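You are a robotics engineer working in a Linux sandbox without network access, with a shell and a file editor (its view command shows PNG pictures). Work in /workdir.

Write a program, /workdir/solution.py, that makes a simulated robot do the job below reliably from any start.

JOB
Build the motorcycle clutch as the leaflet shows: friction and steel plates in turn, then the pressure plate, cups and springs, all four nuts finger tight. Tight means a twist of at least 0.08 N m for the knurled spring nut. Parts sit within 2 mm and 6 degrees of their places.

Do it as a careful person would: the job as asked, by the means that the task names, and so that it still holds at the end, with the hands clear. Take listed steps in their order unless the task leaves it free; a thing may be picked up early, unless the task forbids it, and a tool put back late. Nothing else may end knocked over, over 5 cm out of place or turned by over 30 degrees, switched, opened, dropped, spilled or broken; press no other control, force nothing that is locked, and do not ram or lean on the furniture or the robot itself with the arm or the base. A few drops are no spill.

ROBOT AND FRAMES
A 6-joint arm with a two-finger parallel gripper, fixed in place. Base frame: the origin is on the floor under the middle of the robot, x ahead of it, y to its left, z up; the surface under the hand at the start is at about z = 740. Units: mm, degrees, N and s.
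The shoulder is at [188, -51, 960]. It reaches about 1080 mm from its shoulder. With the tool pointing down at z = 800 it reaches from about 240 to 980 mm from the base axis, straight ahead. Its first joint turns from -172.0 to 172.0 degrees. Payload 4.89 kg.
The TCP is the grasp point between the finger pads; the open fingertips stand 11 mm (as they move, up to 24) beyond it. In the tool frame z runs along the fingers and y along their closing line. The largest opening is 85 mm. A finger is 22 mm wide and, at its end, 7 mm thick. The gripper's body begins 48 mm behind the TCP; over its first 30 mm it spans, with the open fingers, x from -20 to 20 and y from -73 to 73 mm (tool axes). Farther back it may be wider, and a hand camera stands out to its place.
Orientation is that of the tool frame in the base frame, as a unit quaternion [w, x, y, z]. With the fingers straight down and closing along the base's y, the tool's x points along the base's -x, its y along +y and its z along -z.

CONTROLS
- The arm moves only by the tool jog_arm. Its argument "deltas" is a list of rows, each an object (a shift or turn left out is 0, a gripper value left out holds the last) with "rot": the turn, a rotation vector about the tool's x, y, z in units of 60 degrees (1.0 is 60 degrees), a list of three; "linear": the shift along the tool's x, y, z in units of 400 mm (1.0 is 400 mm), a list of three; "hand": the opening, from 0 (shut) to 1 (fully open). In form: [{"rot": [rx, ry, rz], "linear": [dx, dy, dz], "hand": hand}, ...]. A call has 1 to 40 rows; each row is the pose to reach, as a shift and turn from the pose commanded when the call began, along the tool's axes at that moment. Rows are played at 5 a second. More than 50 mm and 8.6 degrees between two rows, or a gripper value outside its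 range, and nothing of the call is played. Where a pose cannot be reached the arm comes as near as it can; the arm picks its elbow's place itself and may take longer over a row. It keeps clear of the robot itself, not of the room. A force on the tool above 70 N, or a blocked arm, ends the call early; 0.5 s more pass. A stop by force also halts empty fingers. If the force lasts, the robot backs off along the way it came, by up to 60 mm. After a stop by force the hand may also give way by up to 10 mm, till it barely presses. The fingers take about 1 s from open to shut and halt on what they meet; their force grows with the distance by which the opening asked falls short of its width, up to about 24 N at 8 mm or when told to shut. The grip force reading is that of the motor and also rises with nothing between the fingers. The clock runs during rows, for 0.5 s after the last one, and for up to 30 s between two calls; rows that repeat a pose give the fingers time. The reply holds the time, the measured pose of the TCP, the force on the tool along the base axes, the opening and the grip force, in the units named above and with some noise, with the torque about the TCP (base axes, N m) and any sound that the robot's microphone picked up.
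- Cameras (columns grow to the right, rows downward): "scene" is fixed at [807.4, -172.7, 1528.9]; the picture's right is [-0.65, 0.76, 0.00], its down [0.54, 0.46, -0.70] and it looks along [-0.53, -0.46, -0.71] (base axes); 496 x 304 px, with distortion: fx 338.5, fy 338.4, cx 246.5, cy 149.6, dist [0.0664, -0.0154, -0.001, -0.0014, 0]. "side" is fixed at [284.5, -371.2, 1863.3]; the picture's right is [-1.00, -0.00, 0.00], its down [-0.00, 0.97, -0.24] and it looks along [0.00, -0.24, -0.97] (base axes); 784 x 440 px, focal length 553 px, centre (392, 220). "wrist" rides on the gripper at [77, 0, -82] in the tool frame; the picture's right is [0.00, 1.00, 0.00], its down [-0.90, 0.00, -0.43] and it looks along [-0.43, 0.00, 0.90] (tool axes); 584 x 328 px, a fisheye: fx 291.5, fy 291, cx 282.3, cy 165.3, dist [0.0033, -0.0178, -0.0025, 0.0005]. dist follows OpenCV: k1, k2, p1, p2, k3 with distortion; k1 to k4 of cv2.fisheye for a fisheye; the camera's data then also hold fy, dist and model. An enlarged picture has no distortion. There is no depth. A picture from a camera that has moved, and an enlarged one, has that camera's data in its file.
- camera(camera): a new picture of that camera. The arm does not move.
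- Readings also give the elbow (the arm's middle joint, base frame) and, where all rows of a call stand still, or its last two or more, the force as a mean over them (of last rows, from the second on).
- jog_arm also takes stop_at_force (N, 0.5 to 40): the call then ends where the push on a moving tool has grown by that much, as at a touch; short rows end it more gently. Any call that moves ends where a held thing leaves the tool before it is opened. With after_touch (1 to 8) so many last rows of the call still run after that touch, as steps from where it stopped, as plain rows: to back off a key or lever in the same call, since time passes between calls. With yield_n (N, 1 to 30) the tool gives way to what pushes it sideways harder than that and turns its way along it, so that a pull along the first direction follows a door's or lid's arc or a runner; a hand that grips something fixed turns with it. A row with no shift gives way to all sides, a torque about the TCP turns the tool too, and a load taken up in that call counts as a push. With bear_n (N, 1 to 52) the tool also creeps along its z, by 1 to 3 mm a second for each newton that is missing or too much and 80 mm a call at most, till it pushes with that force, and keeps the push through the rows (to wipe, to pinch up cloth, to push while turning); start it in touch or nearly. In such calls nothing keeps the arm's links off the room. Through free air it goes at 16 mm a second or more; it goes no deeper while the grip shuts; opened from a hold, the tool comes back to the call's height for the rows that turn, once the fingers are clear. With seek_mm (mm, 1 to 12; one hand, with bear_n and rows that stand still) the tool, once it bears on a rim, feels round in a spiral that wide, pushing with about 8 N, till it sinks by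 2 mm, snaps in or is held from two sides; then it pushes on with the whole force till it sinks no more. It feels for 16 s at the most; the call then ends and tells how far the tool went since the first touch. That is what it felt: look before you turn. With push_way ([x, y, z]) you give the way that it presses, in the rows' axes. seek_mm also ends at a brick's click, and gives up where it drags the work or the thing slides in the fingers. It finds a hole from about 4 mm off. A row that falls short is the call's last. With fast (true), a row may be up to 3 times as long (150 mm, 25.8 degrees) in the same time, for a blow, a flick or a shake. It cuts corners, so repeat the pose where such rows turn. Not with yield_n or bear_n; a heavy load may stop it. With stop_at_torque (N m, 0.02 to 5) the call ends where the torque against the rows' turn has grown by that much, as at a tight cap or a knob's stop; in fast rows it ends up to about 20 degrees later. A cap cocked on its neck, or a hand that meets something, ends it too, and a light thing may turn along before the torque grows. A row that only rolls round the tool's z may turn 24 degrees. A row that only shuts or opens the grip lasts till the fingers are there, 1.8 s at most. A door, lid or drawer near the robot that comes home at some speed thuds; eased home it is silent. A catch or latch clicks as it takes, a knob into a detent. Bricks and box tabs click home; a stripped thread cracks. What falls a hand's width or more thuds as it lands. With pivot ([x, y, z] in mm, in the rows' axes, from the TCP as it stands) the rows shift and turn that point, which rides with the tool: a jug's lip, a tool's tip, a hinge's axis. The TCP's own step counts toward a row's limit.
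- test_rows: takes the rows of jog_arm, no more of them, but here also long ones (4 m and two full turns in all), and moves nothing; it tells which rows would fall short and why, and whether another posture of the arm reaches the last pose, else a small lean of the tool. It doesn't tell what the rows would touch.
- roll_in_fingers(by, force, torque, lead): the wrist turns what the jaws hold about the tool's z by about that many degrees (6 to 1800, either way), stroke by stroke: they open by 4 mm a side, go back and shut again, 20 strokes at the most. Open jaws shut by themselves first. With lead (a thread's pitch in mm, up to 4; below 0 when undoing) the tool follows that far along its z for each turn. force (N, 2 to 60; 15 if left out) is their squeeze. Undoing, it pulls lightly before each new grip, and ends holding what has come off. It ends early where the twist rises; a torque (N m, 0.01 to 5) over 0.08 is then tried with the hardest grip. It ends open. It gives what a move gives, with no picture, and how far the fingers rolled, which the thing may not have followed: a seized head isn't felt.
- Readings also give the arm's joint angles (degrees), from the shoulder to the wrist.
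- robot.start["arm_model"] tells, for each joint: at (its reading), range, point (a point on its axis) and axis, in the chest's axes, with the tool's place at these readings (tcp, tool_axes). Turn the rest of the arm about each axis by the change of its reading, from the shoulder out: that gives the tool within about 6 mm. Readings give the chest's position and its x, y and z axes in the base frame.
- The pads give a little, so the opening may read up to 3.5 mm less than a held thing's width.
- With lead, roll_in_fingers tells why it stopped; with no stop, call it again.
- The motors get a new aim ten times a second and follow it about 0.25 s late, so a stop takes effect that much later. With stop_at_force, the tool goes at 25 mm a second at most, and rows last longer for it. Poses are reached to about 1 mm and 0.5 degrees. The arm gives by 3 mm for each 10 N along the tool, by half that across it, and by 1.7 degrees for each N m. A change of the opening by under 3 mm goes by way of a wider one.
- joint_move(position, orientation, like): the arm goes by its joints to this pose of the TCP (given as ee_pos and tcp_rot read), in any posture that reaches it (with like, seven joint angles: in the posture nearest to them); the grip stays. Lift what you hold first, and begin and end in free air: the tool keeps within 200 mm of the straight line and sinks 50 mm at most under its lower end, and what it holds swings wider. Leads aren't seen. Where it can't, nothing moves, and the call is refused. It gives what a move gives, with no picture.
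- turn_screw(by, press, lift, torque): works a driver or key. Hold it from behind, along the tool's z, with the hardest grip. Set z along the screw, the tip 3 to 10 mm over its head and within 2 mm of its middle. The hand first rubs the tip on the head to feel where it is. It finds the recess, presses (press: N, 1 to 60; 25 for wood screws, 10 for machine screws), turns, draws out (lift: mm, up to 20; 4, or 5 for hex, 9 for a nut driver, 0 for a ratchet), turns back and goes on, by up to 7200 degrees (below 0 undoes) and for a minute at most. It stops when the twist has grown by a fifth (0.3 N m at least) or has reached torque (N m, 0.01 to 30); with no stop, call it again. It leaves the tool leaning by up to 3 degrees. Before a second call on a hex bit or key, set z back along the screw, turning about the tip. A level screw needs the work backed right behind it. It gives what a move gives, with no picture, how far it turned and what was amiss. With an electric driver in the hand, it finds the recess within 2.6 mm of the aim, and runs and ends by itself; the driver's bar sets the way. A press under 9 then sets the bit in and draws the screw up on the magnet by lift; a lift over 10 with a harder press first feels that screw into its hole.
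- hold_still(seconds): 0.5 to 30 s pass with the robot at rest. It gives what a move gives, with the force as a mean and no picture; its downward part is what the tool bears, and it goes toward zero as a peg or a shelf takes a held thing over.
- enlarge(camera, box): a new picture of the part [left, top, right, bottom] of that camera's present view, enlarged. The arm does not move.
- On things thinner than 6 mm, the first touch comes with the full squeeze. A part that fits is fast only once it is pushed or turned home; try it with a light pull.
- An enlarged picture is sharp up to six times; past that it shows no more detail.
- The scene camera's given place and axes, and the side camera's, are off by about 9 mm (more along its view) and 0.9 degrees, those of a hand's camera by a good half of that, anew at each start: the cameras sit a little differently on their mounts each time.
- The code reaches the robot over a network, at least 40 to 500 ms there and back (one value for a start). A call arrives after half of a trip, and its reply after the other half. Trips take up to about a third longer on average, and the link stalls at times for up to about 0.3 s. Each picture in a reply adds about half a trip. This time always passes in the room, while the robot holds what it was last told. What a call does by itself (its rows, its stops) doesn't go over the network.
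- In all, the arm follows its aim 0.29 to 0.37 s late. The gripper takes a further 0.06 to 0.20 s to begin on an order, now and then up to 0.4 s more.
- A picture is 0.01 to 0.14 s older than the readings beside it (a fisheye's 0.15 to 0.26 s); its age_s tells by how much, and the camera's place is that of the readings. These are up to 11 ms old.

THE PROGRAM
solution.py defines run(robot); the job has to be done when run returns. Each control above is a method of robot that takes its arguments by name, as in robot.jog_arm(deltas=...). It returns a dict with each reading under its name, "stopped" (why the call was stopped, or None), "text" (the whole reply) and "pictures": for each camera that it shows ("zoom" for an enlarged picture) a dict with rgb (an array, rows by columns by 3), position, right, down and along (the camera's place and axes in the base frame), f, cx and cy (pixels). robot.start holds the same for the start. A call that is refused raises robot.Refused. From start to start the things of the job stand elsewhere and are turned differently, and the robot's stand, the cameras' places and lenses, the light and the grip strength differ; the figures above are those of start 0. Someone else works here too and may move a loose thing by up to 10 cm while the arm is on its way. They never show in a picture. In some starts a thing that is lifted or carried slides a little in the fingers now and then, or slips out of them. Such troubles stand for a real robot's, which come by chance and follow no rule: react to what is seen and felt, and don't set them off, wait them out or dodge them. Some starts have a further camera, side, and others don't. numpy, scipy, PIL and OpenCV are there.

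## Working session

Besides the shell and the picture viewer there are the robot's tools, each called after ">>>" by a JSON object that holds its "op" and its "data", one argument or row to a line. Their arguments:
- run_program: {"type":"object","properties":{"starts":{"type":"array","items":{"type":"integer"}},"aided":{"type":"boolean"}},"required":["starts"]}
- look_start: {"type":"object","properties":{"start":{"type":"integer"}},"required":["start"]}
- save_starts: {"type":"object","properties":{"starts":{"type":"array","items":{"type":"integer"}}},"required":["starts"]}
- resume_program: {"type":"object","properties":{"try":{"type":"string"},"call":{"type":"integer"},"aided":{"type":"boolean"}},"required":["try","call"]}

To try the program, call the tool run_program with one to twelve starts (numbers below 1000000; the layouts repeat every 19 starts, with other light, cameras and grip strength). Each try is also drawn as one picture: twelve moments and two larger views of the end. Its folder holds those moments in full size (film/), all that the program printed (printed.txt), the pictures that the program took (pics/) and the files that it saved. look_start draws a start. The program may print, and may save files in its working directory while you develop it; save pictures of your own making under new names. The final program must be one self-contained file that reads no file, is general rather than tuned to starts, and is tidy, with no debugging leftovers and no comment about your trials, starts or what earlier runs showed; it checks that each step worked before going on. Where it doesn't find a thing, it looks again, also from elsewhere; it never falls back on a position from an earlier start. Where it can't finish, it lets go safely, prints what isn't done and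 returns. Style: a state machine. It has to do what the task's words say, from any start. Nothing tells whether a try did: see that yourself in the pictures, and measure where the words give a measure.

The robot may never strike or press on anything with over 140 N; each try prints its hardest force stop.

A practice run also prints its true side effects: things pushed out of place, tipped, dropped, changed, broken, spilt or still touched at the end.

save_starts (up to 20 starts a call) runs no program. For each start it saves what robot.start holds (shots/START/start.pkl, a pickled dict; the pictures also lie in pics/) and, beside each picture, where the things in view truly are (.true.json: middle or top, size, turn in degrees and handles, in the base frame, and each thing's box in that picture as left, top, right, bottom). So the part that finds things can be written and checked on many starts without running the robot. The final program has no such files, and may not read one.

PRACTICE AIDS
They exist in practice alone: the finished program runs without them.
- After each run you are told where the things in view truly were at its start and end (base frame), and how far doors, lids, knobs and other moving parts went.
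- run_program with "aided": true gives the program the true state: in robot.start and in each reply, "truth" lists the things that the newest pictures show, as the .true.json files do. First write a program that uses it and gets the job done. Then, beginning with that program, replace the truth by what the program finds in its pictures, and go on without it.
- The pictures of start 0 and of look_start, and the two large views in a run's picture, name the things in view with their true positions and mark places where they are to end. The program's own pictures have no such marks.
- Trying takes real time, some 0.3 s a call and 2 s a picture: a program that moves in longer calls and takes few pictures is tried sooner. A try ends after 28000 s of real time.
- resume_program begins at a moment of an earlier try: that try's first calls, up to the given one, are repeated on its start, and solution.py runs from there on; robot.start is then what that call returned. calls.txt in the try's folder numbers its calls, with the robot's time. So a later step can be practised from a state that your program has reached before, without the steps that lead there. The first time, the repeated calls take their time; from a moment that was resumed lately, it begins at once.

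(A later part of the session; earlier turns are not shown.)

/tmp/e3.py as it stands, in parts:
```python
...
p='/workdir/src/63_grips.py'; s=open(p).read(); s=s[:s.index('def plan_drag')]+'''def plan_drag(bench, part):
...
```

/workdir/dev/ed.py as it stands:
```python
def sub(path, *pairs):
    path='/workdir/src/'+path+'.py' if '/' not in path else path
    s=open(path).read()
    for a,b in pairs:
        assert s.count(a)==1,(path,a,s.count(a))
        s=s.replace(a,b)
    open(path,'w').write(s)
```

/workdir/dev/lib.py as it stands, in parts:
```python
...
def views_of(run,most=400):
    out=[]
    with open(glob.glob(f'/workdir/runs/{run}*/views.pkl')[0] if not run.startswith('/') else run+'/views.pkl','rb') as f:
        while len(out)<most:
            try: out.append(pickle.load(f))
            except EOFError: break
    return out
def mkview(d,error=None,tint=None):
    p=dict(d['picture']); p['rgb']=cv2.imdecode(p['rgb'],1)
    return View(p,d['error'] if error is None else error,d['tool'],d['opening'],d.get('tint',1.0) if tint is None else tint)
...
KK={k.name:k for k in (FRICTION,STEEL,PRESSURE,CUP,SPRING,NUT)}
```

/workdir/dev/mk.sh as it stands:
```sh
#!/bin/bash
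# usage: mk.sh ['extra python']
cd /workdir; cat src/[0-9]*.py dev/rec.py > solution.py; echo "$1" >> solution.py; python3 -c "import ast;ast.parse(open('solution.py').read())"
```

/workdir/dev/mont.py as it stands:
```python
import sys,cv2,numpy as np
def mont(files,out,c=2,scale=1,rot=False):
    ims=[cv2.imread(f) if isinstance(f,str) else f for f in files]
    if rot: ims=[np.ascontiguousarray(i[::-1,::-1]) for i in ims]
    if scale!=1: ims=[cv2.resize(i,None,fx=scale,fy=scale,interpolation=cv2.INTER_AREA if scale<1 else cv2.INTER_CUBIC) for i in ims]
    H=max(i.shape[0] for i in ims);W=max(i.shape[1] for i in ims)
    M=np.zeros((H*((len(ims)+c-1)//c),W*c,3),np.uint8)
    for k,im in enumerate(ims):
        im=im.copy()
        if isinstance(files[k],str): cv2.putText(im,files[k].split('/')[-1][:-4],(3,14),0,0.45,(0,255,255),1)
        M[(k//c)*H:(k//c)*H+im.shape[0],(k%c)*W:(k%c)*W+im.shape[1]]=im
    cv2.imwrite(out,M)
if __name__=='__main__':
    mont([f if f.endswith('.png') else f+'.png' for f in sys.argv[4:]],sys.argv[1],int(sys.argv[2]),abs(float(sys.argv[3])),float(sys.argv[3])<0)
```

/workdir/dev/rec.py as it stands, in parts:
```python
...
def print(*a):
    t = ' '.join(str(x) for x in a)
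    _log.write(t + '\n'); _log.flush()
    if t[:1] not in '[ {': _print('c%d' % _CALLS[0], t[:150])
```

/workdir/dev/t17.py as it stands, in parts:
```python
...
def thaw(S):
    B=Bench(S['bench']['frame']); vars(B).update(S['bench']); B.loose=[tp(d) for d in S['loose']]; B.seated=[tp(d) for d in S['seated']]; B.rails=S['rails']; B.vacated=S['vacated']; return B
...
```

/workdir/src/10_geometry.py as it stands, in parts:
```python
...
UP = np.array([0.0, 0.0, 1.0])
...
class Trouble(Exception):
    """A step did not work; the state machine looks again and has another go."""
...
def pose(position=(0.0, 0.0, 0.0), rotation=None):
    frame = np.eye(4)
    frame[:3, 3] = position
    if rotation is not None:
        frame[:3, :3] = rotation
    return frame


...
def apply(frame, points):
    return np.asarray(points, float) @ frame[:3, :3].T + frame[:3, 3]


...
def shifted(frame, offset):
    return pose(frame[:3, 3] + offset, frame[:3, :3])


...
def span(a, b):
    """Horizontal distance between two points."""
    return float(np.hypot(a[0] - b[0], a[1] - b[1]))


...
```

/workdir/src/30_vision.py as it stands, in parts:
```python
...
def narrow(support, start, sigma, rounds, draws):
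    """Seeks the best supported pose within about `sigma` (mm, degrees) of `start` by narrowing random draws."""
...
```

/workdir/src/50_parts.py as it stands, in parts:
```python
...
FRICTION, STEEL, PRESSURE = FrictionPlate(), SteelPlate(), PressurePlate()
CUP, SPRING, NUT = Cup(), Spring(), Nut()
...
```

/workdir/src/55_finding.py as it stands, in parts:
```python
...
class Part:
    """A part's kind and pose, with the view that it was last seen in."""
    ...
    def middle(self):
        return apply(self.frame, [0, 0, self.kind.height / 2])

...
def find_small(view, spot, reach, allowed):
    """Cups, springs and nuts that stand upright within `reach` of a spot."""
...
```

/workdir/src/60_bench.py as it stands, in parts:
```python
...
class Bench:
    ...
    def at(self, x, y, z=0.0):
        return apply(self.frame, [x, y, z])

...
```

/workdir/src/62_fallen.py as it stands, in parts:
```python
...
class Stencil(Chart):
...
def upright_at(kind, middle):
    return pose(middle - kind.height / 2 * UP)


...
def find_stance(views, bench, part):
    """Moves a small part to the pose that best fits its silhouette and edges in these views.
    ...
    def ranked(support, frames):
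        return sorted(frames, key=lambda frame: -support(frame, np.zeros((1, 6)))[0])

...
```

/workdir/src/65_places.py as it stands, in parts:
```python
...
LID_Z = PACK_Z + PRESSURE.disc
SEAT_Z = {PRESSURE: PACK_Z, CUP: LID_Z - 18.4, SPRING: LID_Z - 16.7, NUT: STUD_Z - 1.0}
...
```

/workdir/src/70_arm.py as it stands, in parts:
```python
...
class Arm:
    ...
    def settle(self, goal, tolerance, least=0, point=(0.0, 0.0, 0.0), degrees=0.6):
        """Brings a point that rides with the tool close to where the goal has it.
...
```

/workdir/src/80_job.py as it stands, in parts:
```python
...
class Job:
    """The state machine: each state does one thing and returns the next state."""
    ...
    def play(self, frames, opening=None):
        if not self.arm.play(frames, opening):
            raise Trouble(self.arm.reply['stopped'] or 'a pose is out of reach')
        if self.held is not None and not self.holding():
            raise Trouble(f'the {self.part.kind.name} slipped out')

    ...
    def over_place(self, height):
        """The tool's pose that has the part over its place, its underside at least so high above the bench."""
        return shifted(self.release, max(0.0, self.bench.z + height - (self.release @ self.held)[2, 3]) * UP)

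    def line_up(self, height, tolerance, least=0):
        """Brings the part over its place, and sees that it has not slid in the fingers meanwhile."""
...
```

View /workdir/v/a.png

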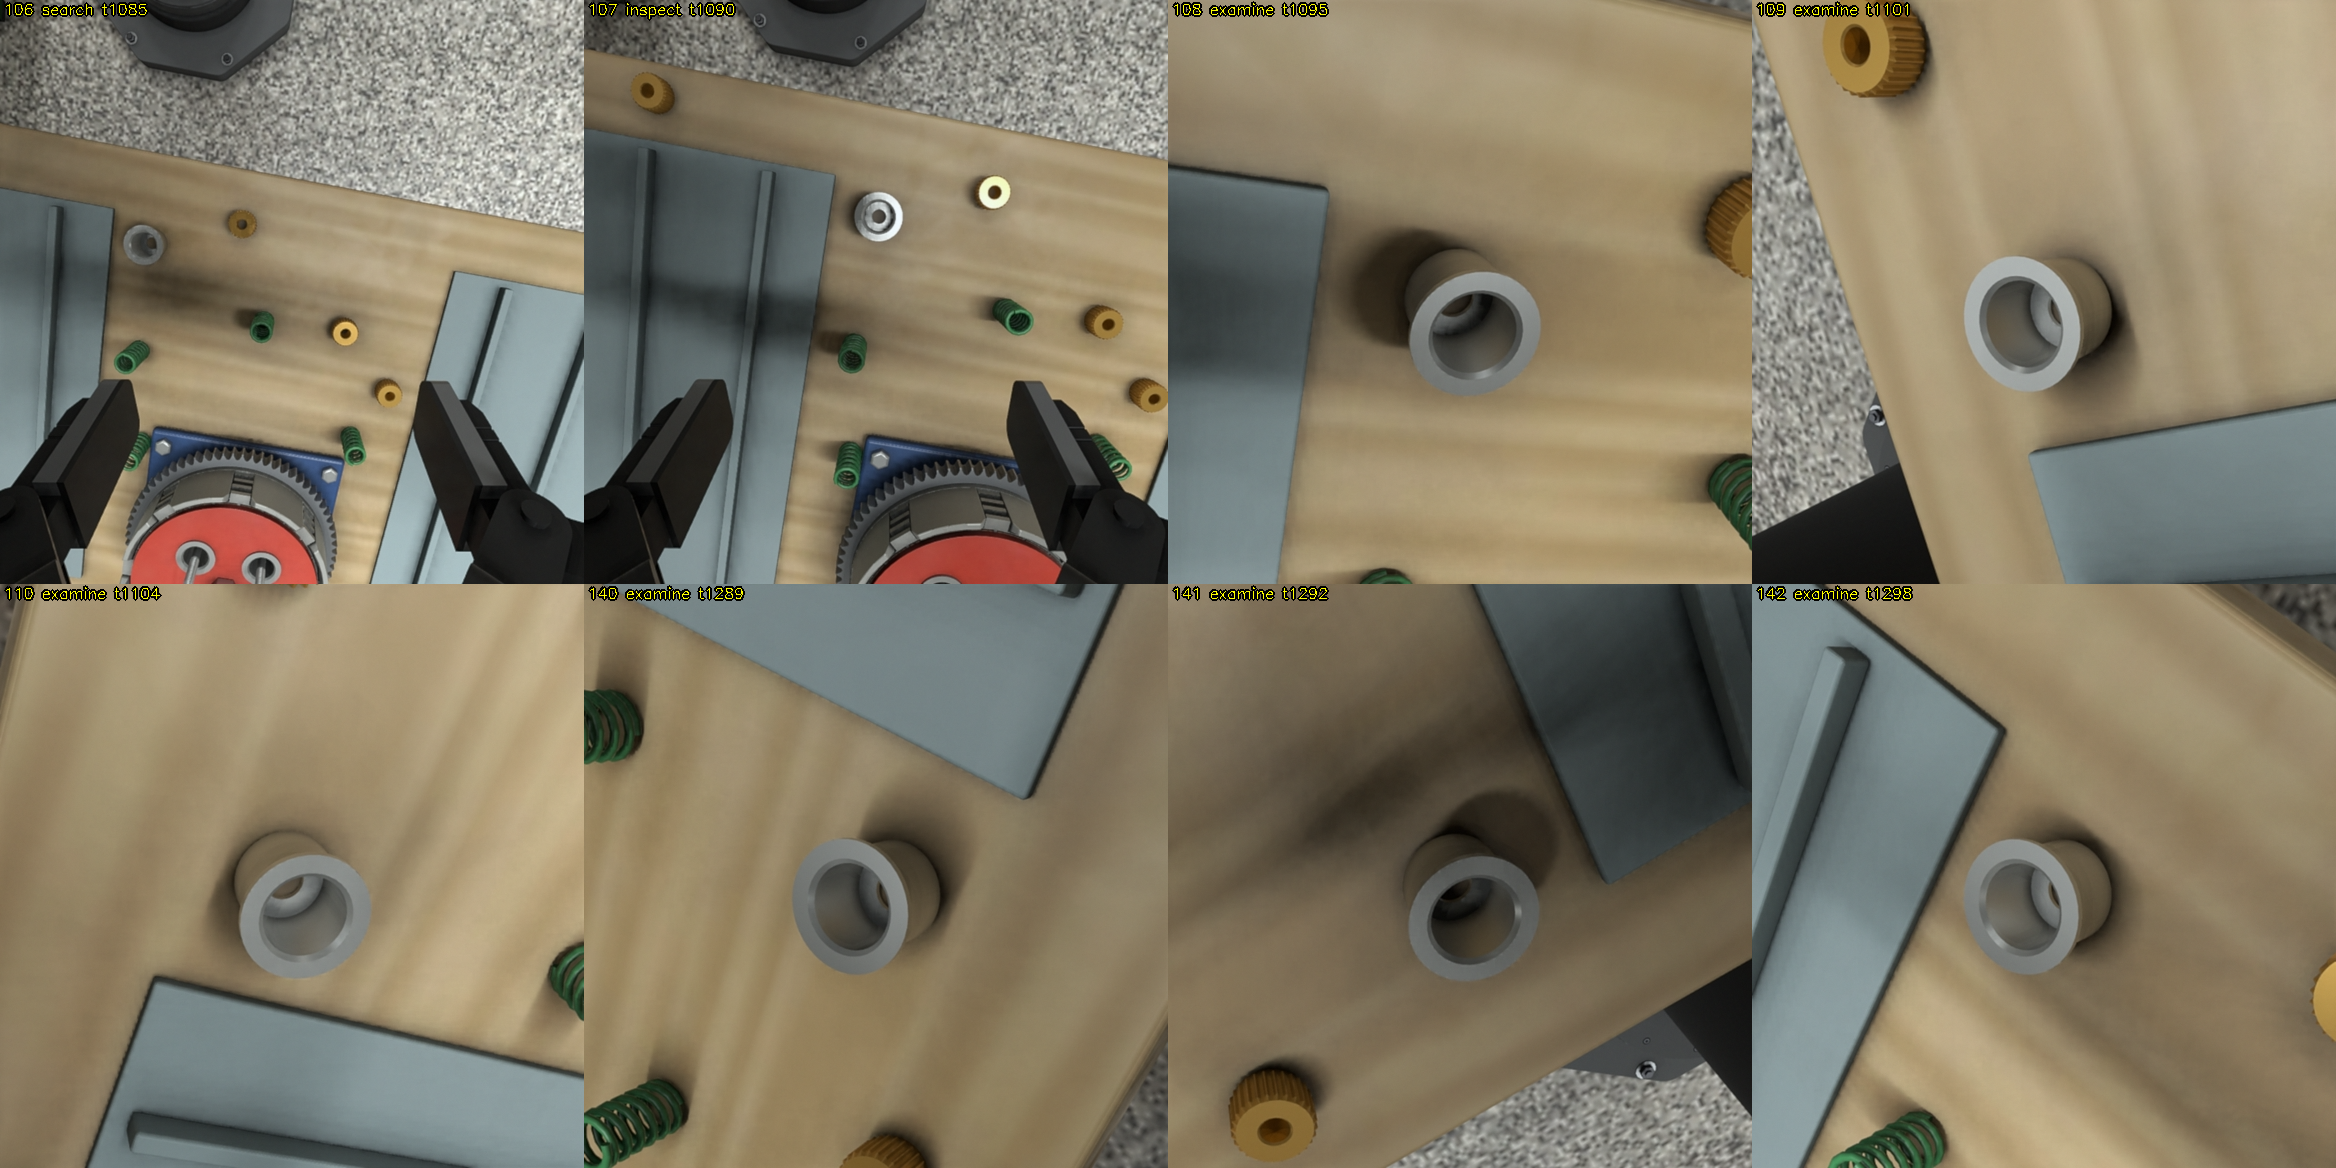

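```bash
cd /workdir/dev; cat ed.py; python3 - <<'E'
from ed import sub
sub('70_arm',("for attempt in range(30):\n            errors","for attempt in range(100):\n            errors"),("size < 1 + attempt / 25:","size < 1.03 ** attempt:"),
 ("""            if not self.play([shifted(aim, 2 * UP), aim, aim]):
                raise Trouble('the arm cannot settle')
""","""            if not self.play([shifted(aim, 2 * UP), aim, aim]):
                break
        raise Trouble('the arm cannot settle')
"""))
sub('65_places',("SPRING: LID_Z + 2.0}","SPRING: SEAT_Z[SPRING] + 1.5}"),("[0.8, 0.8, 0]","[0.4, 0.4, 0]"))
sub('80_job',("0.6 if isinstance(self.part.kind, Round) else 0.3)","0.3 if isinstance(self.part.kind, Plate) else 0.55)"),
("""        self.line_up(hover, 0.3 if isinstance(kind, Round) else 0.2)
""","""        if kind is SPRING:
            self.arm.settle(self.over_place(hover), 0.3, 0, apply(self.held, kind.height / 2 * UP), 0.8)
        else:
            self.line_up(hover, 0.3 if kind is CUP else 0.2)
"""),
("""            if frame is not None and (kind is not NUT or self.tight):
""","""            if frame is not None and kind is PRESSURE and span(frame[:3, 3], bench.at(0, 0)) > 1 and self.setbacks < 4:
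                part.frame, part.view = frame, view
                bench.loose.append(part)
                raise Trouble(f'the {kind.name} is off its middle')
            if frame is not None and (kind is not NUT or self.tight):
"""))
sub('62_fallen',("""    part.frame, foot = upright_at(kind, middle), upright_at(kind, np.zeros(3))
""","""    standing = find_small(views[0], np.r_[middle[:2], bench.z], 25, bench.open_at)
    guesses = [pose(other.middle, other.frame[:3, :3]) for other in [part] + standing if other.kind is kind]
    part.frame, foot = upright_at(kind, middle), upright_at(kind, np.zeros(3))
"""),
("""    fine = ranked(both, [narrow(both, start, [1.5] * 3 + [6] * 3, 6, 80) for start in ranked(both, rough[:12])[:5]])
""","""    guesses += ranked(both, rough[:12])[:5]
    fine = ranked(both, [narrow(both, guess, [1.5] * 3 + [6] * 3, 6, 80) for guess in guesses])
"""))
E
cat t38.py; cat t17.py
```

```text
def sub(path, *pairs):
    path='/workdir/src/'+path+'.py' if '/' not in path else path
    s=open(path).read()
    for a,b in pairs:
        assert s.count(a)==1,(path,a,s.count(a))
        s=s.replace(a,b)
    open(path,'w').write(s)
# strays and stances replayed
from lib import *
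from t17 import thaw
for run in sys.argv[1:]:
    D=views_of(run,1000); k=0; ne=0
    while k<len(D):
        d=D[k]; S=d['state']; k+=1
        if not S or len(S['seated'])<16: continue
        B=thaw(S)
        if d['tag']=='search':
            print(run,d['n'],'strays',[apply(inverse(B.frame),p).round().astype(int).tolist() for p in find_strays(mkview(d),B,NUT,d['point']-20*UP,150)[:5]],flush=True)
        if d['tag']=='examine':
            V=[mkview(x) for x in D[k-1:k+2]]; k+=2
            part=next((p for p in B.loose if np.allclose(p.frame,S['part']['frame'])),None) or Part(NUT,S['part']['frame'])
            if run[-2:]=='16' and (d['n']>300 or 175<d['n']<275): continue
            print(run,d['n'],'examine',apply(inverse(B.frame),part.middle).round(),end=''); print('      %.2f %.2f'%find_stance(V,B,part),flush=True)
from lib import *
import time
def tp(d):
    p=Part(KK[d['kind']],d['frame']); return p
def thaw(S):
    B=Bench(S['bench']['frame']); vars(B).update(S['bench']); B.loose=[tp(d) for d in S['loose']]; B.seated=[tp(d) for d in S['seated']]; B.rails=S['rails']; B.vacated=S['vacated']; return B
if __name__=='__main__':
    S=states_of('014_start0')
    s=[s for s in S if s['name']=='inspect'][-3]; B=thaw(s['S'])
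    print(desc(B.frame),[(p.kind.name,p.middle.round(),desc(inverse(B.frame)@p.frame)) for p in B.loose])
    s0=[s for s in S if s['name']=='choose'][0]; print([desc(inverse(B.frame)@d['frame']) for d in s0['S']['loose'] if d['kind']=='nut'])
    p=B.loose[0]
    for lean in (-48,-35,-20,-10,0,10,20,35,48):
        F=np.array([p.frame@c@pinch(lean,3.5,18.4) for c in p.kind.contacts()])
        print(lean,reach_margin(F).max().round(),np.minimum(reach_margin(F),reach_margin([shifted(f,45*UP) for f in F])).max().round(),arm_coordinates(F[reach_margin(F).argmax()]).round())
    print(pickle.load(open('/workdir/shots/0/start.pkl','rb'))['arm_model'])
```

```bash
cd /workdir/dev; cat > t43.py <<'E'
# stances replayed
from lib import *
from t17 import thaw
for run in sys.argv[1:]:
    D=views_of(run,1000); k=0
    old=[l.strip() for l in open(glob.glob(f'/workdir/runs/{run}*/log.txt')[0]) if l.startswith('   stance') or l.startswith('   examined')]; j=0
    while k<len(D):
        d=D[k]; S=d['state']; k+=1
        if d['tag']=='examine':
            V=[mkview(x) for x in D[k-1:k+2]]; k+=2; B=thaw(S)
            part=next((p for p in B.loose if np.allclose(p.frame,S['part']['frame'])),None) or Part(KK[S['part']['kind']],S['part']['frame'])
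            print(run,d['n'],'OLD',old[j][7:],old[j+1][9:],end=' NEW'); j+=2
            import io,contextlib
            b=io.StringIO()
            with contextlib.redirect_stdout(b): r=find_stance(V,B,part)
            print(b.getvalue().strip()[6:],'%.2f %.2f'%r,flush=True)
E
(python3 t43.py 025_start31 025_start29 > /tmp/a.txt &  python3 t43.py 024_start28 > /tmp/b.txt; wait); cat /tmp/a.txt /tmp/b.txt | cut -c1-170
```

```text
025_start31 108 OLD cup (-94.0 218.1 24.2 y44.5 t152.3) low 0.4 0.75 0.29 NEW cup (-92.1 214.0 0.2 y3.6 t1.1) low -0.0 0.87 0.70
025_start31 112 OLD cup (95.7 126.0 8.2 y26.7 t112.5) low -11.4 -0.18 0.19 NEW cup (95.7 126.0 8.2 y26.7 t112.5) low -11.4 -0.18 0.19
025_start31 118 OLD cup (-2.3 -10.0 68.3 y2.0 t101.4) low 51.6 -0.08 0.29 NEW cup (-2.3 -10.0 68.3 y2.0 t101.4) low 51.6 -0.08 0.29
025_start31 123 OLD cup (-345.6 300.5 7.8 y-10.6 t106.9) low -10.4 0.19 0.25 NEW cup (-345.6 300.5 7.8 y-10.6 t106.9) low -10.4 0.19 0.25
025_start31 140 OLD cup (-91.7 214.0 0.1 y17.8 t0.7) low -0.0 0.76 0.71 NEW cup (-91.6 214.0 0.2 y3.3 t0.7) low 0.0 0.76 0.72
025_start31 173 OLD nut (52.1 176.7 0.3 y3.2 t1.3) low 0.1 1.72 0.72 NEW nut (52.1 176.7 0.3 y3.2 t1.3) low 0.1 1.72 0.72
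025_start31 194 OLD nut (-60.3 187.8 0.2 y-4.0 t2.0) low -0.1 1.65 0.69 NEW nut (-60.3 187.8 0.2 y-4.0 t2.0) low -0.1 1.65 0.69
025_start29 82 OLD cup (22.6 -21.3 53.2 y-10.3 t15.7) low 50.5 0.37 0.69 NEW cup (22.6 -21.3 53.2 y-10.3 t15.7) low 50.5 0.37 0.69
025_start29 86 OLD cup (39.6 145.2 0.2 y16.8 t0.8) low 0.0 0.61 0.66 NEW cup (39.6 145.2 0.2 y0.5 t0.7) low 0.0 0.61 0.66
025_start29 134 OLD nut (81.3 111.9 -0.2 y3.3 t1.3) low -0.4 1.61 0.68 NEW nut (81.3 111.9 -0.2 y3.2 t1.3) low -0.4 1.61 0.68
025_start29 142 OLD nut (-38.2 185.5 -0.5 y0.5 t1.3) low -0.7 1.62 0.69 NEW nut (-38.2 185.5 -0.5 y0.5 t1.4) low -0.8 1.62 0.69
024_start28 97 OLD cup (1.7 -31.4 59.9 y6.4 t1.0) low 59.8 0.71 0.83 NEW cup (1.6 -31.5 59.9 y5.8 t1.0) low 59.7 0.71 0.83
024_start28 101 OLD cup (0.6 145.1 0.6 y-18.9 t0.7) low 0.5 0.88 0.83 NEW cup (0.6 145.1 0.6 y-18.9 t0.7) low 0.5 0.88 0.83
024_start28 122 OLD spring (275.8 100.5 2.3 y7.1 t1.5) low 2.3 0.74 0.75 NEW spring (275.8 100.5 2.3 y7.1 t1.5) low 2.3 0.74 0.75
024_start28 132 OLD spring (21.7 136.6 -1.4 y-6.0 t1.0) low -1.3 0.75 0.70 NEW spring (21.7 136.6 -1.4 y-2.5 t1.0) low -1.3 0.75 0.71
024_start28 143 OLD spring (-24.1 -24.7 47.2 y3.4 t9.9) low 46.1 -0.02 0.15 NEW spring (-24.1 -24.7 47.2 y3.4 t9.9) low 46.1 -0.02 0.15
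024_start28 147 OLD spring (-2.3 32.9 59.0 y-4.1 t2.4) low 58.9 0.72 0.61 NEW spring (-2.3 32.9 59.0 y-4.1 t2.4) low 58.9 0.72 0.61
024_start28 156 OLD nut (59.0 233.2 0.5 y0.9 t1.5) low 0.2 1.70 0.77 NEW nut (59.0 233.2 0.4 y0.8 t1.4) low 0.2 1.70 0.77
024_start28 160 OLD nut (270.6 108.7 12.9 y-0.8 t87.4) low 3.8 1.14 0.62 NEW nut (270.6 108.7 12.9 y-0.8 t87.4) low 3.8 1.14 0.62
024_start28 164 OLD nut (269.8 100.7 3.8 y4.5 t1.3) low 3.6 1.38 0.67 NEW nut (269.8 100.7 3.8 y4.5 t1.3) low 3.6 1.38 0.67
024_start28 171 OLD nut (21.0 146.3 12.1 y-18.1 t177.6) low -0.4 1.54 0.63 NEW nut (21.0 146.3 12.1 y-18.1 t177.6) low -0.4 1.54 0.63
024_start28 175 OLD nut (268.8 178.5 14.0 y-16.4 t92.0) low 4.5 1.03 0.55 NEW nut (268.7 178.7 14.0 y-120.6 t92.0) low 4.5 1.03 0.55
024_start28 179 OLD nut (269.8 181.0 4.1 y-5.8 t1.8) low 3.8 1.35 0.77 NEW nut (270.0 181.1 4.2 y-8.2 t1.7) low 4.0 1.35 0.78
024_start28 194 OLD nut (-2.5 29.6 60.6 y-5.6 t4.0) low 60.0 1.55 0.81 NEW nut (-2.5 29.6 60.6 y-5.6 t4.0) low 60.0 1.55 0.81
024_start28 198 OLD nut (-2.8 29.4 60.4 y-0.9 t6.4) low 59.5 1.37 0.64 NEW nut (-2.8 29.4 60.4 y-0.9 t6.4) low 59.5 1.37 0.64
024_start28 202 OLD nut (2.7 47.8 59.6 y8.3 t0.9) low 59.5 1.61 0.81 NEW nut (2.7 47.8 59.6 y8.3 t0.9) low 59.5 1.61 0.81
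024_start28 212 OLD nut (-0.3 31.5 59.4 y-5.6 t1.6) low 59.2 1.54 0.77 NEW nut (-0.2 31.5 59.4 y6.1 t1.3) low 59.2 1.55 0.77
024_start28 216 OLD nut (-0.7 31.6 59.7 y-6.8 t2.5) low 59.3 1.26 0.72 NEW nut (-0.7 31.6 59.7 y-6.8 t2.5) low 59.3 1.26 0.72
024_start28 220 OLD nut (-0.2 51.7 59.7 y-7.4 t1.3) low 59.5 1.62 0.82 NEW nut (-0.2 51.7 59.7 y-7.4 t1.3) low 59.5 1.62 0.82
```

```bash
cd /workdir/dev; cat inj2.py; echo ----; cat inj3.py; cat > inj5.py <<'E'
_let_go = Job.let_go; _DONE = []
def _lg(self):
    if self.part.kind is PRESSURE and _TAG[0] == 'insert' and not _DONE:
        _DONE.append(1); print('LID SHIFT')
        self.arm.settle(shifted(self.arm.tool, [1.1, 1.0, 0]), 0.3)
    _let_go(self)
Job.let_go = _lg
E
./mk.sh "$(cat inj5.py)"
```

```text
# forced drops: the fingers open at a random row of the carry
_CAP = 2200; _WALL = 5400
_rng = np.random.default_rng()
_P = {Plate: 0.0, PressurePlate: 0.0, Round: 0.6}
_dropped_at = {}
_play = Job.play
def _drop_play(self, frames, opening=None):
    n = len(self.bench.seated) if self.bench else -1
    frames = list(frames)
    if _TAG[0] == 'carry' and self.held is not None and n not in _dropped_at and len(frames) > 3 and span(frames[0][:3, 3], frames[-1][:3, 3]) > 15:
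        p = [v for k, v in _P.items() if isinstance(self.part.kind, k)][0]
        _dropped_at[n] = _rng.random() < p
        if _dropped_at[n]:
            k = int(_rng.integers(0, len(frames) - 1)); A = self.arm; back = inverse(A.aim); rows = []
            for i, f in enumerate(frames[:min(k + 3, 40)]):
                s = back @ f
                rows.append({'linear': (s[:3, 3] / 400).tolist(), 'rot': (turn_vector(s[:3, :3]) / 60).tolist(), 'hand': 0 if i < k else (self.grip.width + 4) / 85})
            A._call(A.robot.jog_arm, deltas=rows); A.aim = A.tool
            A.set_fingers(self.grip.width + 4); A.set_fingers(0)
            print('DROP #%d %s at %s' % (n, self.part.kind.name, desc(inverse(self.bench.frame) @ frames[min(k + 1, len(frames) - 1)] @ self.held)))
            raise Trouble('slipped (forced)')
    return _play(self, frames, opening)
Job.play = _drop_play
----
# forced drops: the fingers open at a random row of the carry
_CAP = 2200; _WALL = 5400
_rng = np.random.default_rng()
_P = {Plate: 0.2, PressurePlate: 0.3, Nut: 1.0, Round: 0.0}
_dropped_at = {}
_play = Job.play
def _drop_play(self, frames, opening=None):
    n = len(self.bench.seated) if self.bench else -1
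    frames = list(frames)
    if _TAG[0] == 'carry' and self.held is not None and n not in _dropped_at and len(frames) > 3 and span(frames[0][:3, 3], frames[-1][:3, 3]) > 15:
        p = [v for k, v in _P.items() if isinstance(self.part.kind, k)][0]
        _dropped_at[n] = _rng.random() < p
        if _dropped_at[n]:
            k = int(_rng.integers(0, len(frames) - 1)); A = self.arm; back = inverse(A.aim); rows = []
            for i, f in enumerate(frames[:min(k + 3, 40)]):
                s = back @ f
                rows.append({'linear': (s[:3, 3] / 400).tolist(), 'rot': (turn_vector(s[:3, :3]) / 60).tolist(), 'hand': 0 if i < k else (self.grip.width + 4) / 85})
            A._call(A.robot.jog_arm, deltas=rows); A.aim = A.tool
            A.set_fingers(self.grip.width + 4); A.set_fingers(0)
            print('DROP #%d %s at %s' % (n, self.part.kind.name, desc(inverse(self.bench.frame) @ frames[min(k + 1, len(frames) - 1)] @ self.held)))
            raise Trouble('slipped (forced)')
    return _play(self, frames, opening)
Job.play = _drop_play
```

>>> {"op": "run_program", "data": {
  "starts": [37,38,39,40],
  "aided": true
}}

```text
start 37: the program ran to its end; ended at 1909 s after 789 calls; force stops 0; side effects: none; picture: runs/026_start37/film.png
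truly, at the start (base frame, mm): friction plate middle [495.0, -527.0, 755.0], turned -180.0 degrees; steel clutch plate middle [118.0, -527.0, 754.0], turned -175.0 degrees; friction plate middle [495.0, -697.0, 755.0], turned 176.0 degrees; steel clutch plate middle [115.0, -697.0, 754.0], turned 178.0 degrees; friction plate middle [684.0, -506.0, 753.0], turned 179.0 degrees; steel clutch plate middle [-59.0, -525.0, 754.0], turned 178.0 degrees; friction plate middle [665.0, -697.0, 755.0], turned 177.0 degrees; pressure plate middle [65.0, -522.0, 766.0], turned 97.0 degrees; spring cup middle [238.0, -422.0, 750.0], turned -104.0 degrees; clutch spring middle [398.0, -480.0, 755.0], turned 26.0 degrees; spring cup middle [346.0, -794.0, 750.0], turned -16.0 degrees; clutch spring middle [269.0, -528.0, 755.0], turned 63.0 degrees; spring cup middle [296.0, -591.0, 750.0], turned 122.0 degrees; clutch spring middle [264.0, -490.0, 755.0], turned 10.0 degrees; spring cup middle [245.0, -576.0, 750.0], turned -84.0 degrees; clutch spring middle [361.0, -489.0, 755.0], turned 145.0 degrees
truly, at the end (base frame, mm): friction plate middle [305.0, -691.0, 780.0], turned -180.0 degrees; steel clutch plate middle [305.0, -690.0, 784.0], turned -180.0 degrees; friction plate middle [305.0, -690.0, 774.0], turned -180.0 degrees; steel clutch plate middle [305.0, -689.0, 777.0], turned 180.0 degrees; friction plate middle [305.0, -690.0, 793.0], turned 135.0 degrees; friction plate middle [305.0, -690.0, 787.0], turned 180.0 degrees; pressure plate middle [306.0, -690.0, 806.0], turned 180.0 degrees; spring cup middle [327.0, -668.0, 791.0], turned -148.0 degrees; clutch spring middle [283.0, -712.0, 798.0], turned 61.0 degrees; spring cup middle [283.0, -712.0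, 791.0], turned -52.0 degrees; clutch spring middle [284.0, -668.0, 798.0], turned 63.0 degrees; spring cup middle [284.0, -668.0, 791.0], turned 137.0 degrees; clutch spring middle [327.0, -668.0, 798.0], turned 10.0 degrees; spring cup middle [327.0, -712.0, 791.0], turned -89.0 degrees; clutch spring middle [327.0, -711.0, 798.0], turned 112.0 degrees; knurled spring nut middle [327.0, -712.0, 820.0], turned -98.0 degrees
c245 LID SHIFT
c251 check: the pressure plate is off its middle
c431 pick: the fingers hold 0.0 mm, not a spring
c574 insert: the spring does not go down to its place
c590 insert: the spring does not go down to its place
c606 insert: the spring does not go down to its place
c789 the clutch is built
c789 END t1909 seated 20 cpu 135 wall 1274

start 38: the program ran to its end; ended at 1916 s after 734 calls; force stops 0; side effects: none; picture: runs/026_start38/film.png
truly, at the start (base frame, mm): friction plate middle [395.0, -577.0, 755.0], turned 180.0 degrees; steel clutch plate middle [15.0, -577.0, 754.0], turned -177.0 degrees; friction plate middle [395.0, -747.0, 755.0], turned 176.0 degrees; steel clutch plate middle [15.0, -747.0, 754.0], turned 178.0 degrees; friction plate middle [587.0, -557.0, 753.0], turned -171.0 degrees; steel clutch plate middle [-156.0, -577.0, 754.0], turned -179.0 degrees; friction plate middle [565.0, -747.0, 755.0], turned 177.0 degrees; pressure plate middle [-200.0, -563.0, 766.0], turned 27.0 degrees; spring cup middle [294.0, -615.0, 750.0], turned -92.0 degrees; clutch spring middle [213.0, -861.0, 755.0], turned -89.0 degrees; spring cup middle [192.0, -635.0, 750.0], turned -116.0 degrees; clutch spring middle [157.0, -494.0, 755.0], turned -16.0 degrees; spring cup middle [162.0, -566.0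, 750.0], turned -167.0 degrees; clutch spring middle [242.0, -633.0, 755.0], turned 75.0 degrees; spring cup middle [133.0, -621.0, 750.0], turned -135.0 degrees; clutch spring middle [178.0, -846.0, 755.0], turned -35.0 degrees
truly, at the end (base frame, mm): friction plate middle [205.0, -740.0, 780.0], turned -180.0 degrees; steel clutch plate middle [205.0, -740.0, 784.0], turned -180.0 degrees; friction plate middle [204.0, -740.0, 774.0], turned -180.0 degrees; steel clutch plate middle [205.0, -740.0, 777.0], turned 180.0 degrees; friction plate middle [205.0, -740.0, 793.0], turned 135.0 degrees; steel clutch plate middle [205.0, -741.0, 790.0], turned 180.0 degrees; friction plate middle [205.0, -740.0, 787.0], turned 180.0 degrees; pressure plate middle [205.0, -739.0, 806.0], turned -180.0 degrees; spring cup middle [183.0, -718.0, 791.0], turned -37.0 degrees; clutch spring middle [183.0, -761.0, 798.0], turned -88.0 degrees; spring cup middle [227.0, -718.0, 791.0], turned -116.0 degrees; clutch spring middle [227.0, -718.0, 798.0], turned -31.0 degrees; spring cup middle [227.0, -761.0, 791.0], turned -136.0 degrees; clutch spring middle [227.0, -761.0, 798.0], turned 73.0 degrees; spring cup middle [183.0, -761.0, 791.0], turned -141.0 degrees; clutch spring middle [183.0, -718.0, 798.0], turned -37.0 degrees
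c335 LID SHIFT
c420 check: the cup does not sit in its place
c734 the clutch is built
c734 END t1916 seated 20 cpu 128 wall 1133

start 39: the program ran to its end; ended at 2092 s after 859 calls; force stops 0; side effects: none; picture: runs/026_start39/film.png
truly, at the start (base frame, mm): friction plate middle [445.0, -427.0, 755.0], turned 180.0 degrees; steel clutch plate middle [65.0, -427.0, 754.0], turned -177.0 degrees; friction plate middle [445.0, -597.0, 755.0], turned 176.0 degrees; steel clutch plate middle [65.0, -597.0, 754.0], turned 178.0 degrees; friction plate middle [605.0, -416.0, 755.0], turned -177.0 degrees; steel clutch plate middle [-105.0, -427.0, 754.0], turned -179.0 degrees; friction plate middle [615.0, -597.0, 755.0], turned 177.0 degrees; pressure plate middle [52.0, -455.0, 766.0], turned -131.0 degrees; spring cup middle [286.0, -465.0, 750.0], turned -97.0 degrees; clutch spring middle [340.0, -575.0, 755.0], turned -47.0 degrees; spring cup middle [248.0, -410.0, 750.0], turned 139.0 degrees; clutch spring middle [242.0, -357.0, 755.0], turned 8.0 degrees; spring cup middle [189.0, -681.0, 750.0], turned 105.0 degrees; clutch spring middle [292.0, -346.0, 755.0], turned -9.0 degrees; spring cup middle [306.0, -696.0, 750.0], turned 101.0 degrees; clutch spring middle [169.0, -475.0, 755.0], turned 85.0 degrees
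truly, at the end (base frame, mm): friction plate middle [255.0, -590.0, 780.0], turned -180.0 degrees; steel clutch plate middle [255.0, -589.0, 784.0], turned -180.0 degrees; friction plate middle [255.0, -589.0, 774.0], turned -180.0 degrees; steel clutch plate middle [255.0, -590.0, 777.0], turned -180.0 degrees; friction plate middle [255.0, -590.0, 793.0], turned 90.0 degrees; steel clutch plate middle [255.0, -590.0, 790.0], turned 180.0 degrees; friction plate middle [255.0, -590.0, 787.0], turned 91.0 degrees; pressure plate middle [255.0, -590.0, 806.0], turned -90.0 degrees; spring cup middle [277.0, -568.0, 791.0], turned -98.0 degrees; clutch spring middle [276.0, -612.0, 798.0], turned -42.0 degrees; spring cup middle [233.0, -612.0, 791.0], turned 139.0 degrees; clutch spring middle [233.0, -612.0, 798.0], turned -24.0 degrees; spring cup middle [276.0, -612.0, 791.0], turned 43.0 degrees; clutch spring middle [277.0, -569.0, 798.0], turned -25.0 degrees; spring cup middle [233.0, -568.0, 791.0], turned 116.0 degrees; clutch spring middle [232.0, -568.0, 798.0], turned 99.0 degrees
c347 LID SHIFT
c363 check: the pressure plate is off its middle
c859 the clutch is built
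c859 END t2092 seated 20 cpu 161 wall 1278

start 40: the program ran to its end; ended at 2143 s after 799 calls; force stops 0; side effects: none; picture: runs/026_start40/film.png
truly, at the start (base frame, mm): friction plate middle [395.0, -577.0, 755.0], turned 180.0 degrees; steel clutch plate middle [15.0, -577.0, 754.0], turned -177.0 degrees; friction plate middle [395.0, -747.0, 755.0], turned 176.0 degrees; steel clutch plate middle [15.0, -747.0, 754.0], turned 178.0 degrees; friction plate middle [577.0, -560.0, 755.0], turned -169.0 degrees; steel clutch plate middle [-155.0, -576.0, 754.0], turned -180.0 degrees; friction plate middle [565.0, -747.0, 755.0], turned 177.0 degrees; pressure plate middle [-161.0, -670.0, 766.0], turned 140.0 degrees; spring cup middle [154.0, -631.0, 750.0], turned -98.0 degrees; clutch spring middle [126.0, -558.0, 755.0], turned -64.0 degrees; spring cup middle [197.0, -583.0, 750.0], turned 61.0 degrees; clutch spring middle [289.0, -686.0, 755.0], turned 66.0 degrees; spring cup middle [247.0, -556.0, 750.0], turned 164.0 degrees; clutch spring middle [259.0, -606.0, 755.0], turned -119.0 degrees; spring cup middle [-67.0, -483.0, 750.0], turned -4.0 degrees; clutch spring middle [287.0, -476.0, 755.0], turned -113.0 degrees
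truly, at the end (base frame, mm): friction plate middle [205.0, -740.0, 780.0], turned 135.0 degrees; steel clutch plate middle [205.0, -740.0, 784.0], turned 180.0 degrees; friction plate middle [205.0, -740.0, 774.0], turned 180.0 degrees; steel clutch plate middle [206.0, -740.0, 777.0], turned -180.0 degrees; friction plate middle [205.0, -740.0, 793.0], turned -180.0 degrees; steel clutch plate middle [205.0, -741.0, 790.0], turned -180.0 degrees; friction plate middle [205.0, -740.0, 787.0], turned -180.0 degrees; pressure plate middle [205.0, -740.0, 806.0], turned -180.0 degrees; spring cup middle [227.0, -718.0, 791.0], turned -94.0 degrees; spring cup middle [183.0, -763.0, 791.0], turned 58.0 degrees; clutch spring middle [183.0, -763.0, 798.0], turned 83.0 degrees; spring cup middle [182.0, -718.0, 791.0], turned 177.0 degrees; clutch spring middle [227.0, -718.0, 798.0], turned -119.0 degrees; spring cup middle [226.0, -762.0, 791.0], turned 37.0 degrees; clutch spring middle [226.0, -762.0, 798.0], turned -128.0 degrees; knurled spring nut middle [183.0, -762.0, 820.0], turned 14.0 degrees
c103 carry: stopped in row 12: the held thing left the tool; the commanded pose is now the measured one
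c329 LID SHIFT
c339 check: the pressure plate is off its middle
c799 the clutch is built
c799 END t2142 seated 20 cpu 160 wall 1254
```

```bash
cd /workdir; grep -v "fit pick" runs/026_start37/log.txt | cut -c1-160 | awk '/\[c55[0-9]/{f=1} /inspect #16/{f=0} f' | head -70;  sed -n 560,606p runs/026_start37/trace.txt | sed 's/ft_torque.*grip_w/gw/; s/insert jog_arm time_s=[0-9.]*//' | cut -c1-150 | head -34; grep -h "lowered" runs/026*/log.txt | wc -l; grep -h -B1 -A1 "sits spring" runs/026_start3[89]/log.txt | grep sits
```

```text
[c551 t921] insert 
    fit see_held v124 d [-0.23  0.26 -0.14] [ 0.8 -4.2  0. ] a0.80
    fit see_held v125 d [-0.35 -0.14 -0.51] [ 0.6 -1.4  0. ] a0.75
    fit see_held v125 d [-0.33 -0.02 -1.61] [ 0.4 -2.7  0. ] a0.73
    fit see_held v125 d [ 0.71  0.   -3.62] [ 0.2 -3.3 -0. ] a0.80
    fit see_held v126 d [-0.28  0.09 -0.39] [-0. -1. -0.] a0.69
    fit see_held v126 d [ 0.06  0.32 -1.47] [-0.5 -1.7 -0. ] a0.86
    fit see_held v126 d [ 0.57  0.26 -2.39] [-0.4 -1.9 -0. ] a0.89
    fit see_held v127 d [-0.05 -0.01  0.04] [-0. -0. -0.] a0.83
   lowered False [1.14 0.84 5.69] [0.2 0.4 0.7]
insert: the spring does not go down to its place
[c574 t955] recover 
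[c574 t955] carry 
[c577 t959] insert 
    fit see_held v128 d [-0.09 -0.03  0.04] [ 0.1 -0.2  0. ] a0.87
    fit see_held v129 d [0.02 0.03 0.07] [-0.1  0.1 -0. ] a0.87
   lowered False [ 1.18 -0.64  5.45] [3.7 1.1 1.6]
insert: the spring does not go down to its place
[c590 t982] recover 
[c590 t982] carry 
[c593 t986] insert 
    fit see_held v130 d [-0.06  0.01 -0.02] [ 0.1 -0.2  0. ] a0.89
    fit see_held v131 d [ 0.09 -0.04 -0.13] [0.1 0.1 0. ] a0.81
   lowered False [ 2.03 -0.39  4.53] [ 0.  -0.8 -0.6]
insert: the spring does not go down to its place
[c606 t1009] recover 
[c606 t1009] carry 
[c609 t1015] set_aside lean 10 to (0.4 145.5 0.1 y4.9 t2.5)
   lowered True [-0.46  0.96  4.2 ] [ 0.4  0.3 -0.1]
[c612 t1021] inspect #15 spring (0.4 145.5 0.1 y4.9 t2.5)
[c615 t1024] examine spring [ -0. 145.  15.]
   stance spring (0.4 146.6 -1.3 y-2.5 t0.3) low -1.2
   examined 0.65 0.77
[c621 t1035] pick lean 0 sq 1 open 27.6 low 0
[c626 t1047] carry 
[c629 t1053] insert 
    fit see_held v137 d [-0.5   0.12 -0.16] [ 0.1 -0.8 -0. ] a0.78
    fit see_held v137 d [-0.91  0.24 -1.09] [ 0.7 -6.9  0. ] a0.81
    fit see_held v137 d [-0.26  0.32 -2.41] [ 0.6 -7.3  0. ] a0.89
    fit see_held v138 d [ 0.08  0.05 -0.1 ] [-0.1 -0.  -0. ] a0.86
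   lowered True [ 1.06 -0.24  0.46] [ 0.5 -0.7  1.8]
   release [ 0.58 -0.04  0.37 -0.02 -0.16  0.16]
[c661 t1102] check 
   sits spring (-0.1 0.3 -0.7 y-0.0 t0.1) a0.58 c0.88
560  ee_pos=[278.5, -712.2, 869.0] contact_force=[0.2, 0.3, -0.1] gwidth=15.6
561  ee_pos=[278.5, -712.0, 867.6] contact_force=[-0.5, 0.5, 0.4] gwidth=15.6
562 insert enlarge 
563  ee_pos=[277.3, -713.2, 865.7] contact_force=[0.3, 0.9, 0.5] gwidth=15.6
564  ee_pos=[275.9, -712.6, 864.9] contact_force=[-0.6, 0.4, 0.1] gwidth=15.6
565  ee_pos=[277.1, -712.1, 865.9] contact_force=[-0.4, 0.3, -0.3] gwidth=15.6
566  ee_pos=[277.1, -712.3, 865.1] contact_force=[-0.5, 0.0, -0.5] gwidth=15.6
567 insert enlarge 
568  ee_pos=[278.2, -712.6, 833.5] contact_force=[2.4, 0.4, 0.3] gwidth=15.6 stopped=stopped in row 25: the force on the tool changed by as much as wa
569  ee_pos=[278.1, -711.3, 833.7] contact_force=[4.7, -2.8, -1.0] gwidth=15.6 stopped=stopped in row 3: the force on the tool changed by as much as w
570  ee_pos=[278.0, -711.8, 833.8] contact_force=[5.8, 0.4, 1.8] gwidth=15.6 stopped=stopped in row 4: the force on the tool changed by as much as was
571  ee_pos=[278.0, -711.5, 833.8] contact_force=[7.6, -2.6, 0.5] gwidth=15.6 stopped=stopped in row 3: the force on the tool changed by as much as wa
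572  ee_pos=[278.2, -711.6, 833.8] contact_force=[1.1, 0.3, 0.4] gwidth=15.6 stopped=stopped in row 2: the force on the tool changed by as much as was
573  ee_pos=[278.2, -712.0, 833.2] contact_force=[1.9, -0.8, 0.1] gwidth=15.6 stopped=stopped in row 6: the force on the tool changed by as much as wa
574  ee_pos=[278.2, -711.6, 834.0] contact_force=[0.2, 0.4, 0.7] gwidth=15.6 stopped=stopped in row 5: the force on the tool changed by as much as was
575 carry jog_arm time_s=956.6 ee_pos=[276.9, -710.7, 848.9] contact_force=[0.0, -0.1, 0.3] gwidth=15.6
576 carry jog_arm time_s=957.9 ee_pos=[277.4, -710.6, 879.5] contact_force=[-0.8, 0.2, 0.4] gwidth=15.6
577 carry jog_arm time_s=959.3 ee_pos=[276.6, -712.1, 879.4] contact_force=[0.2, -0.7, 0.0] gwidth=15.6
578 insert enlarge 
579  ee_pos=[276.7, -711.9, 865.9] contact_force=[-0.1, 0.7, 0.4] gwidth=15.6
580  ee_pos=[276.7, -712.4, 865.2] contact_force=[-0.4, -0.2, -0.1] gwidth=15.6
581  ee_pos=[276.9, -712.5, 866.1] contact_force=[0.3, -0.7, -0.4] gwidth=15.6
582  ee_pos=[276.6, -712.5, 865.2] contact_force=[-0.3, 0.3, -0.4] gwidth=15.6
583 insert enlarge 
584  ee_pos=[278.2, -712.7, 834.9] contact_force=[3.5, 0.6, -0.6] gwidth=15.6 stopped=stopped in row 24: the force on the tool changed by as much as w
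585  ee_pos=[278.0, -712.4, 834.9] contact_force=[4.0, 0.5, 1.1] gwidth=15.6 stopped=stopped in row 5: the force on the tool changed by as much as was
586  ee_pos=[277.9, -712.7, 834.9] contact_force=[6.3, 0.5, 1.0] gwidth=15.6 stopped=stopped in row 3: the force on the tool changed by as much as was
587  ee_pos=[278.1, -712.8, 834.4] contact_force=[6.2, 0.4, 1.1] gwidth=15.6 stopped=stopped in row 5: the force on the tool changed by as much as was
588  ee_pos=[278.1, -712.8, 834.4] contact_force=[1.4, 0.0, 0.6] gwidth=15.6 stopped=stopped in row 4: the force on the tool changed by as much as was
589  ee_pos=[278.1, -713.1, 834.4] contact_force=[0.1, -0.6, 0.9] gwidth=15.6 stopped=stopped in row 5: the force on the tool changed by as much as wa
590  ee_pos=[278.2, -713.1, 833.8] contact_force=[3.7, 1.1, 1.6] gwidth=15.6 stopped=stopped in row 5: the force on the tool changed by as much as was
591 carry jog_arm time_s=983.0 ee_pos=[276.2, -712.6, 848.9] contact_force=[-0.6, -0.2, -0.4] gwidth=15.6
592 carry jog_arm time_s=984.3 ee_pos=[276.6, -713.1, 880.0] contact_force=[-0.3, 0.7, 0.6] gwidth=15.6
593 carry jog_arm time_s=985.7 ee_pos=[275.4, -712.2, 879.8] contact_force=[-0.2, 0.7, -0.2] gwidth=15.6
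80
   sits spring (-0.5 -0.1 -0.6 y-0.0 t0.1) a0.78 c1.00
   sits spring (0.2 0.0 -0.9 y0.0 t0.1) a0.76 c1.00
   sits spring (0.1 0.4 -0.2 y0.0 t0.1) a0.68 c1.00
   sits spring (-0.4 -0.2 -0.7 y-0.0 t0.1) a0.66 c1.00
   sits spring (-0.1 1.0 -0.0 y-0.0 t0.3) a0.68 c1.00
   sits spring (-0.1 0.7 0.3 y0.0 t0.2) a0.68 c1.00
   sits spring (0.0 0.3 1.5 y-0.0 t0.1) a0.58 c1.00
   sits spring (0.3 -0.1 -0.7 y0.0 t0.1) a0.64 c1.00
```

```bash
cd /workdir; grep -v "fit pick" runs/026_start38/log.txt | cut -c1-160 | awk '/LID SHIFT/{f=1} /inspect #11/{f=0} f' | head -70
```

```text
LID SHIFT
[c341 t597] check 
   sits pressure plate (-0.5 -0.7 0.1 y0.1 t0.1) a0.96 c1.00
[c344 t600] inspect #8 cup (-13.4 104.7 0.0 y-0.0 t0.1)
[c346 t602] pick lean 0 sq 1 open 38.0 low 0
[c351 t615] carry 
[c354 t620] insert 
    fit see_held v70 d [ 0.23 -0.06  0.24] [-0.1 -0.1  0. ] a0.81
    fit see_held v71 d [-0.    0.07  0.01] [-0.2  0.1  0. ] a0.76
    fit see_held v71 d [-0.    0.08  0.01] [-0.2  0.1  0. ] a0.76
    fit see_held v71 d [ 0.03  0.07 -0.02] [-0.2  0.1  0.1] a0.76
   lowered True [ 0.43 -0.03  0.24] [-0.6 -0.1 -0.4]
    fit see_held v72 d [ 0.07  0.03 -0.01] [-0.1  0.2  0. ] a0.72
    fit see_held v72 d [ 0.06  0.03 -0.03] [-0.1  0.2  0. ] a0.71
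    fit see_held v72 d [2.21 0.02 1.16] [-0.1  6.3 -0. ] a0.65
   release [ 0.26 -0.11 16.5  -0.09  0.04 -0.04]
[c364 t636] check 
   sits cup (0.6 0.2 0.9 y-0.0 t0.2) a0.79 c1.00
[c367 t639] inspect #9 cup (-71.9 119.0 0.1 y-0.0 t0.1)
[c369 t642] pick lean 0 sq 1 open 38.0 low 0
[c375 t655] carry 
[c378 t661] insert 
    fit see_held v76 d [ 0.17 -0.21  0.31] [ 0.3 -0.1  0. ] a0.77
    fit see_held v76 d [ 0.15 -0.27  0.37] [ 0.4 -0.1  0. ] a0.78
    fit see_held v76 d [ 0.1  -0.32  0.42] [ 0.5 -0.1  0.1] a0.75
    fit see_held v77 d [-0.06 -0.07  0.12] [ 0.1 -0.   0. ] a0.75
    fit see_held v77 d [-0.06 -0.13  0.17] [0.3 0.1 0. ] a0.78
    fit see_held v77 d [-0.12 -0.07  0.21] [ 0.1 -0.   0. ] a0.75
   lowered True [ 0.16  0.29 -0.35] [-0.1 -0.4 -1.3]
    fit see_held v78 d [-0.13 -0.06  0.06] [ 0.1 -0.2 -0. ] a0.76
    fit see_held v78 d [-0.19 -0.07  0.12] [ 0.1 -0.2 -0. ] a0.75
    fit see_held v78 d [-0.23 -0.13  0.16] [ 0.3 -0.2 -0.1] a0.73
   release [ 0.04  0.21 14.64 -0.04  0.17 -0.04]
[c388 t677] check 
   sits cup (0.5 0.3 0.4 y-0.0 t0.2) a0.85 c0.97
[c391 t680] inspect #10 cup (89.2 125.5 0.1 y-0.0 t0.1)
[c393 t683] pick lean 0 sq 1 open 38.0 low 0
[c398 t694] carry 
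[c401 t700] insert 
    fit see_held v82 d [-0.03 -0.02  0.23] [-0.3  0.  -0. ] a0.76
    fit see_held v82 d [-0.1   0.01  0.33] [-0.4  0.  -0. ] a0.75
    fit see_held v82 d [-0.08  0.08  0.34] [-0.6  0.1  0. ] a0.73
    fit see_held v83 d [-0.01 -0.01  0.02] [-0.1 -0.  -0. ] a0.75
    fit see_held v83 d [-0.03  0.06  0.03] [-0.2 -0.1 -0. ] a0.73
    fit see_held v83 d [-0.02  0.03  0.03] [-0.2 -0.1 -0. ] a0.75
   lowered True [-0.66 -0.2  -0.12] [ 0.1 -1.4 -0.1]
    fit see_held v84 d [0.02 0.01 0.03] [-0.  0.  0.] a0.75
    fit see_held v84 d [0.04 0.05 0.02] [-0.1  0.   0. ] a0.73
    fit see_held v84 d [ 4.35  0.08 -4.06] [ 0.5  4.  -0. ] a0.78
   release [ 0.3   0.1  14.25  0.13 -0.18 -0.18]
[c415 t722] check 
   sits cup (-0.7 -1.0 -2.1 y0.0 t0.1) a0.26 c0.81
   sits cup (0.0 -2.0 -1.2 y0.0 t0.2) a0.37 c0.81
check: the cup does not sit in its place
[c420 t727] recover 
[c420 t727] search 
   sits cup (0.3 -1.4 0.5 y-0.0 t0.2) a0.33 c0.78
   sits cup (-1.0 -0.6 -2.6 y0.0 t0.2) a0.31 c0.17
   strays [array([-14.,  23.,  70.]), array([-22.,  22.,  82.]), array([ 22., -21.,  82.])]
[c422 t730] search 
[c422 t730] examine cup [-14.  23.  70.]
   stance cup (-22.7 22.3 54.0 y1.6 t17.8) low 50.9
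   examined 0.36 0.72
[c428 t744] pick lean 0 sq 0 open 38.0 low 0
[c432 t759] carry 
[c435 t764] set_aside lean 10 to (-21.5 124.7 1.5 y-6.9 t8.8)
   lowered True [-0.9   0.23 -0.08] [-0.1  0.5  4.4]
[c440 t775] inspect #10 cup (-21.5 124.7 1.5 y-6.9 t8.8)
[c443 t778] examine cup [-20. 125.  11.]
   stance cup (-21.1 125.1 0.5 y-1.2 t1.1) low 0.3
```

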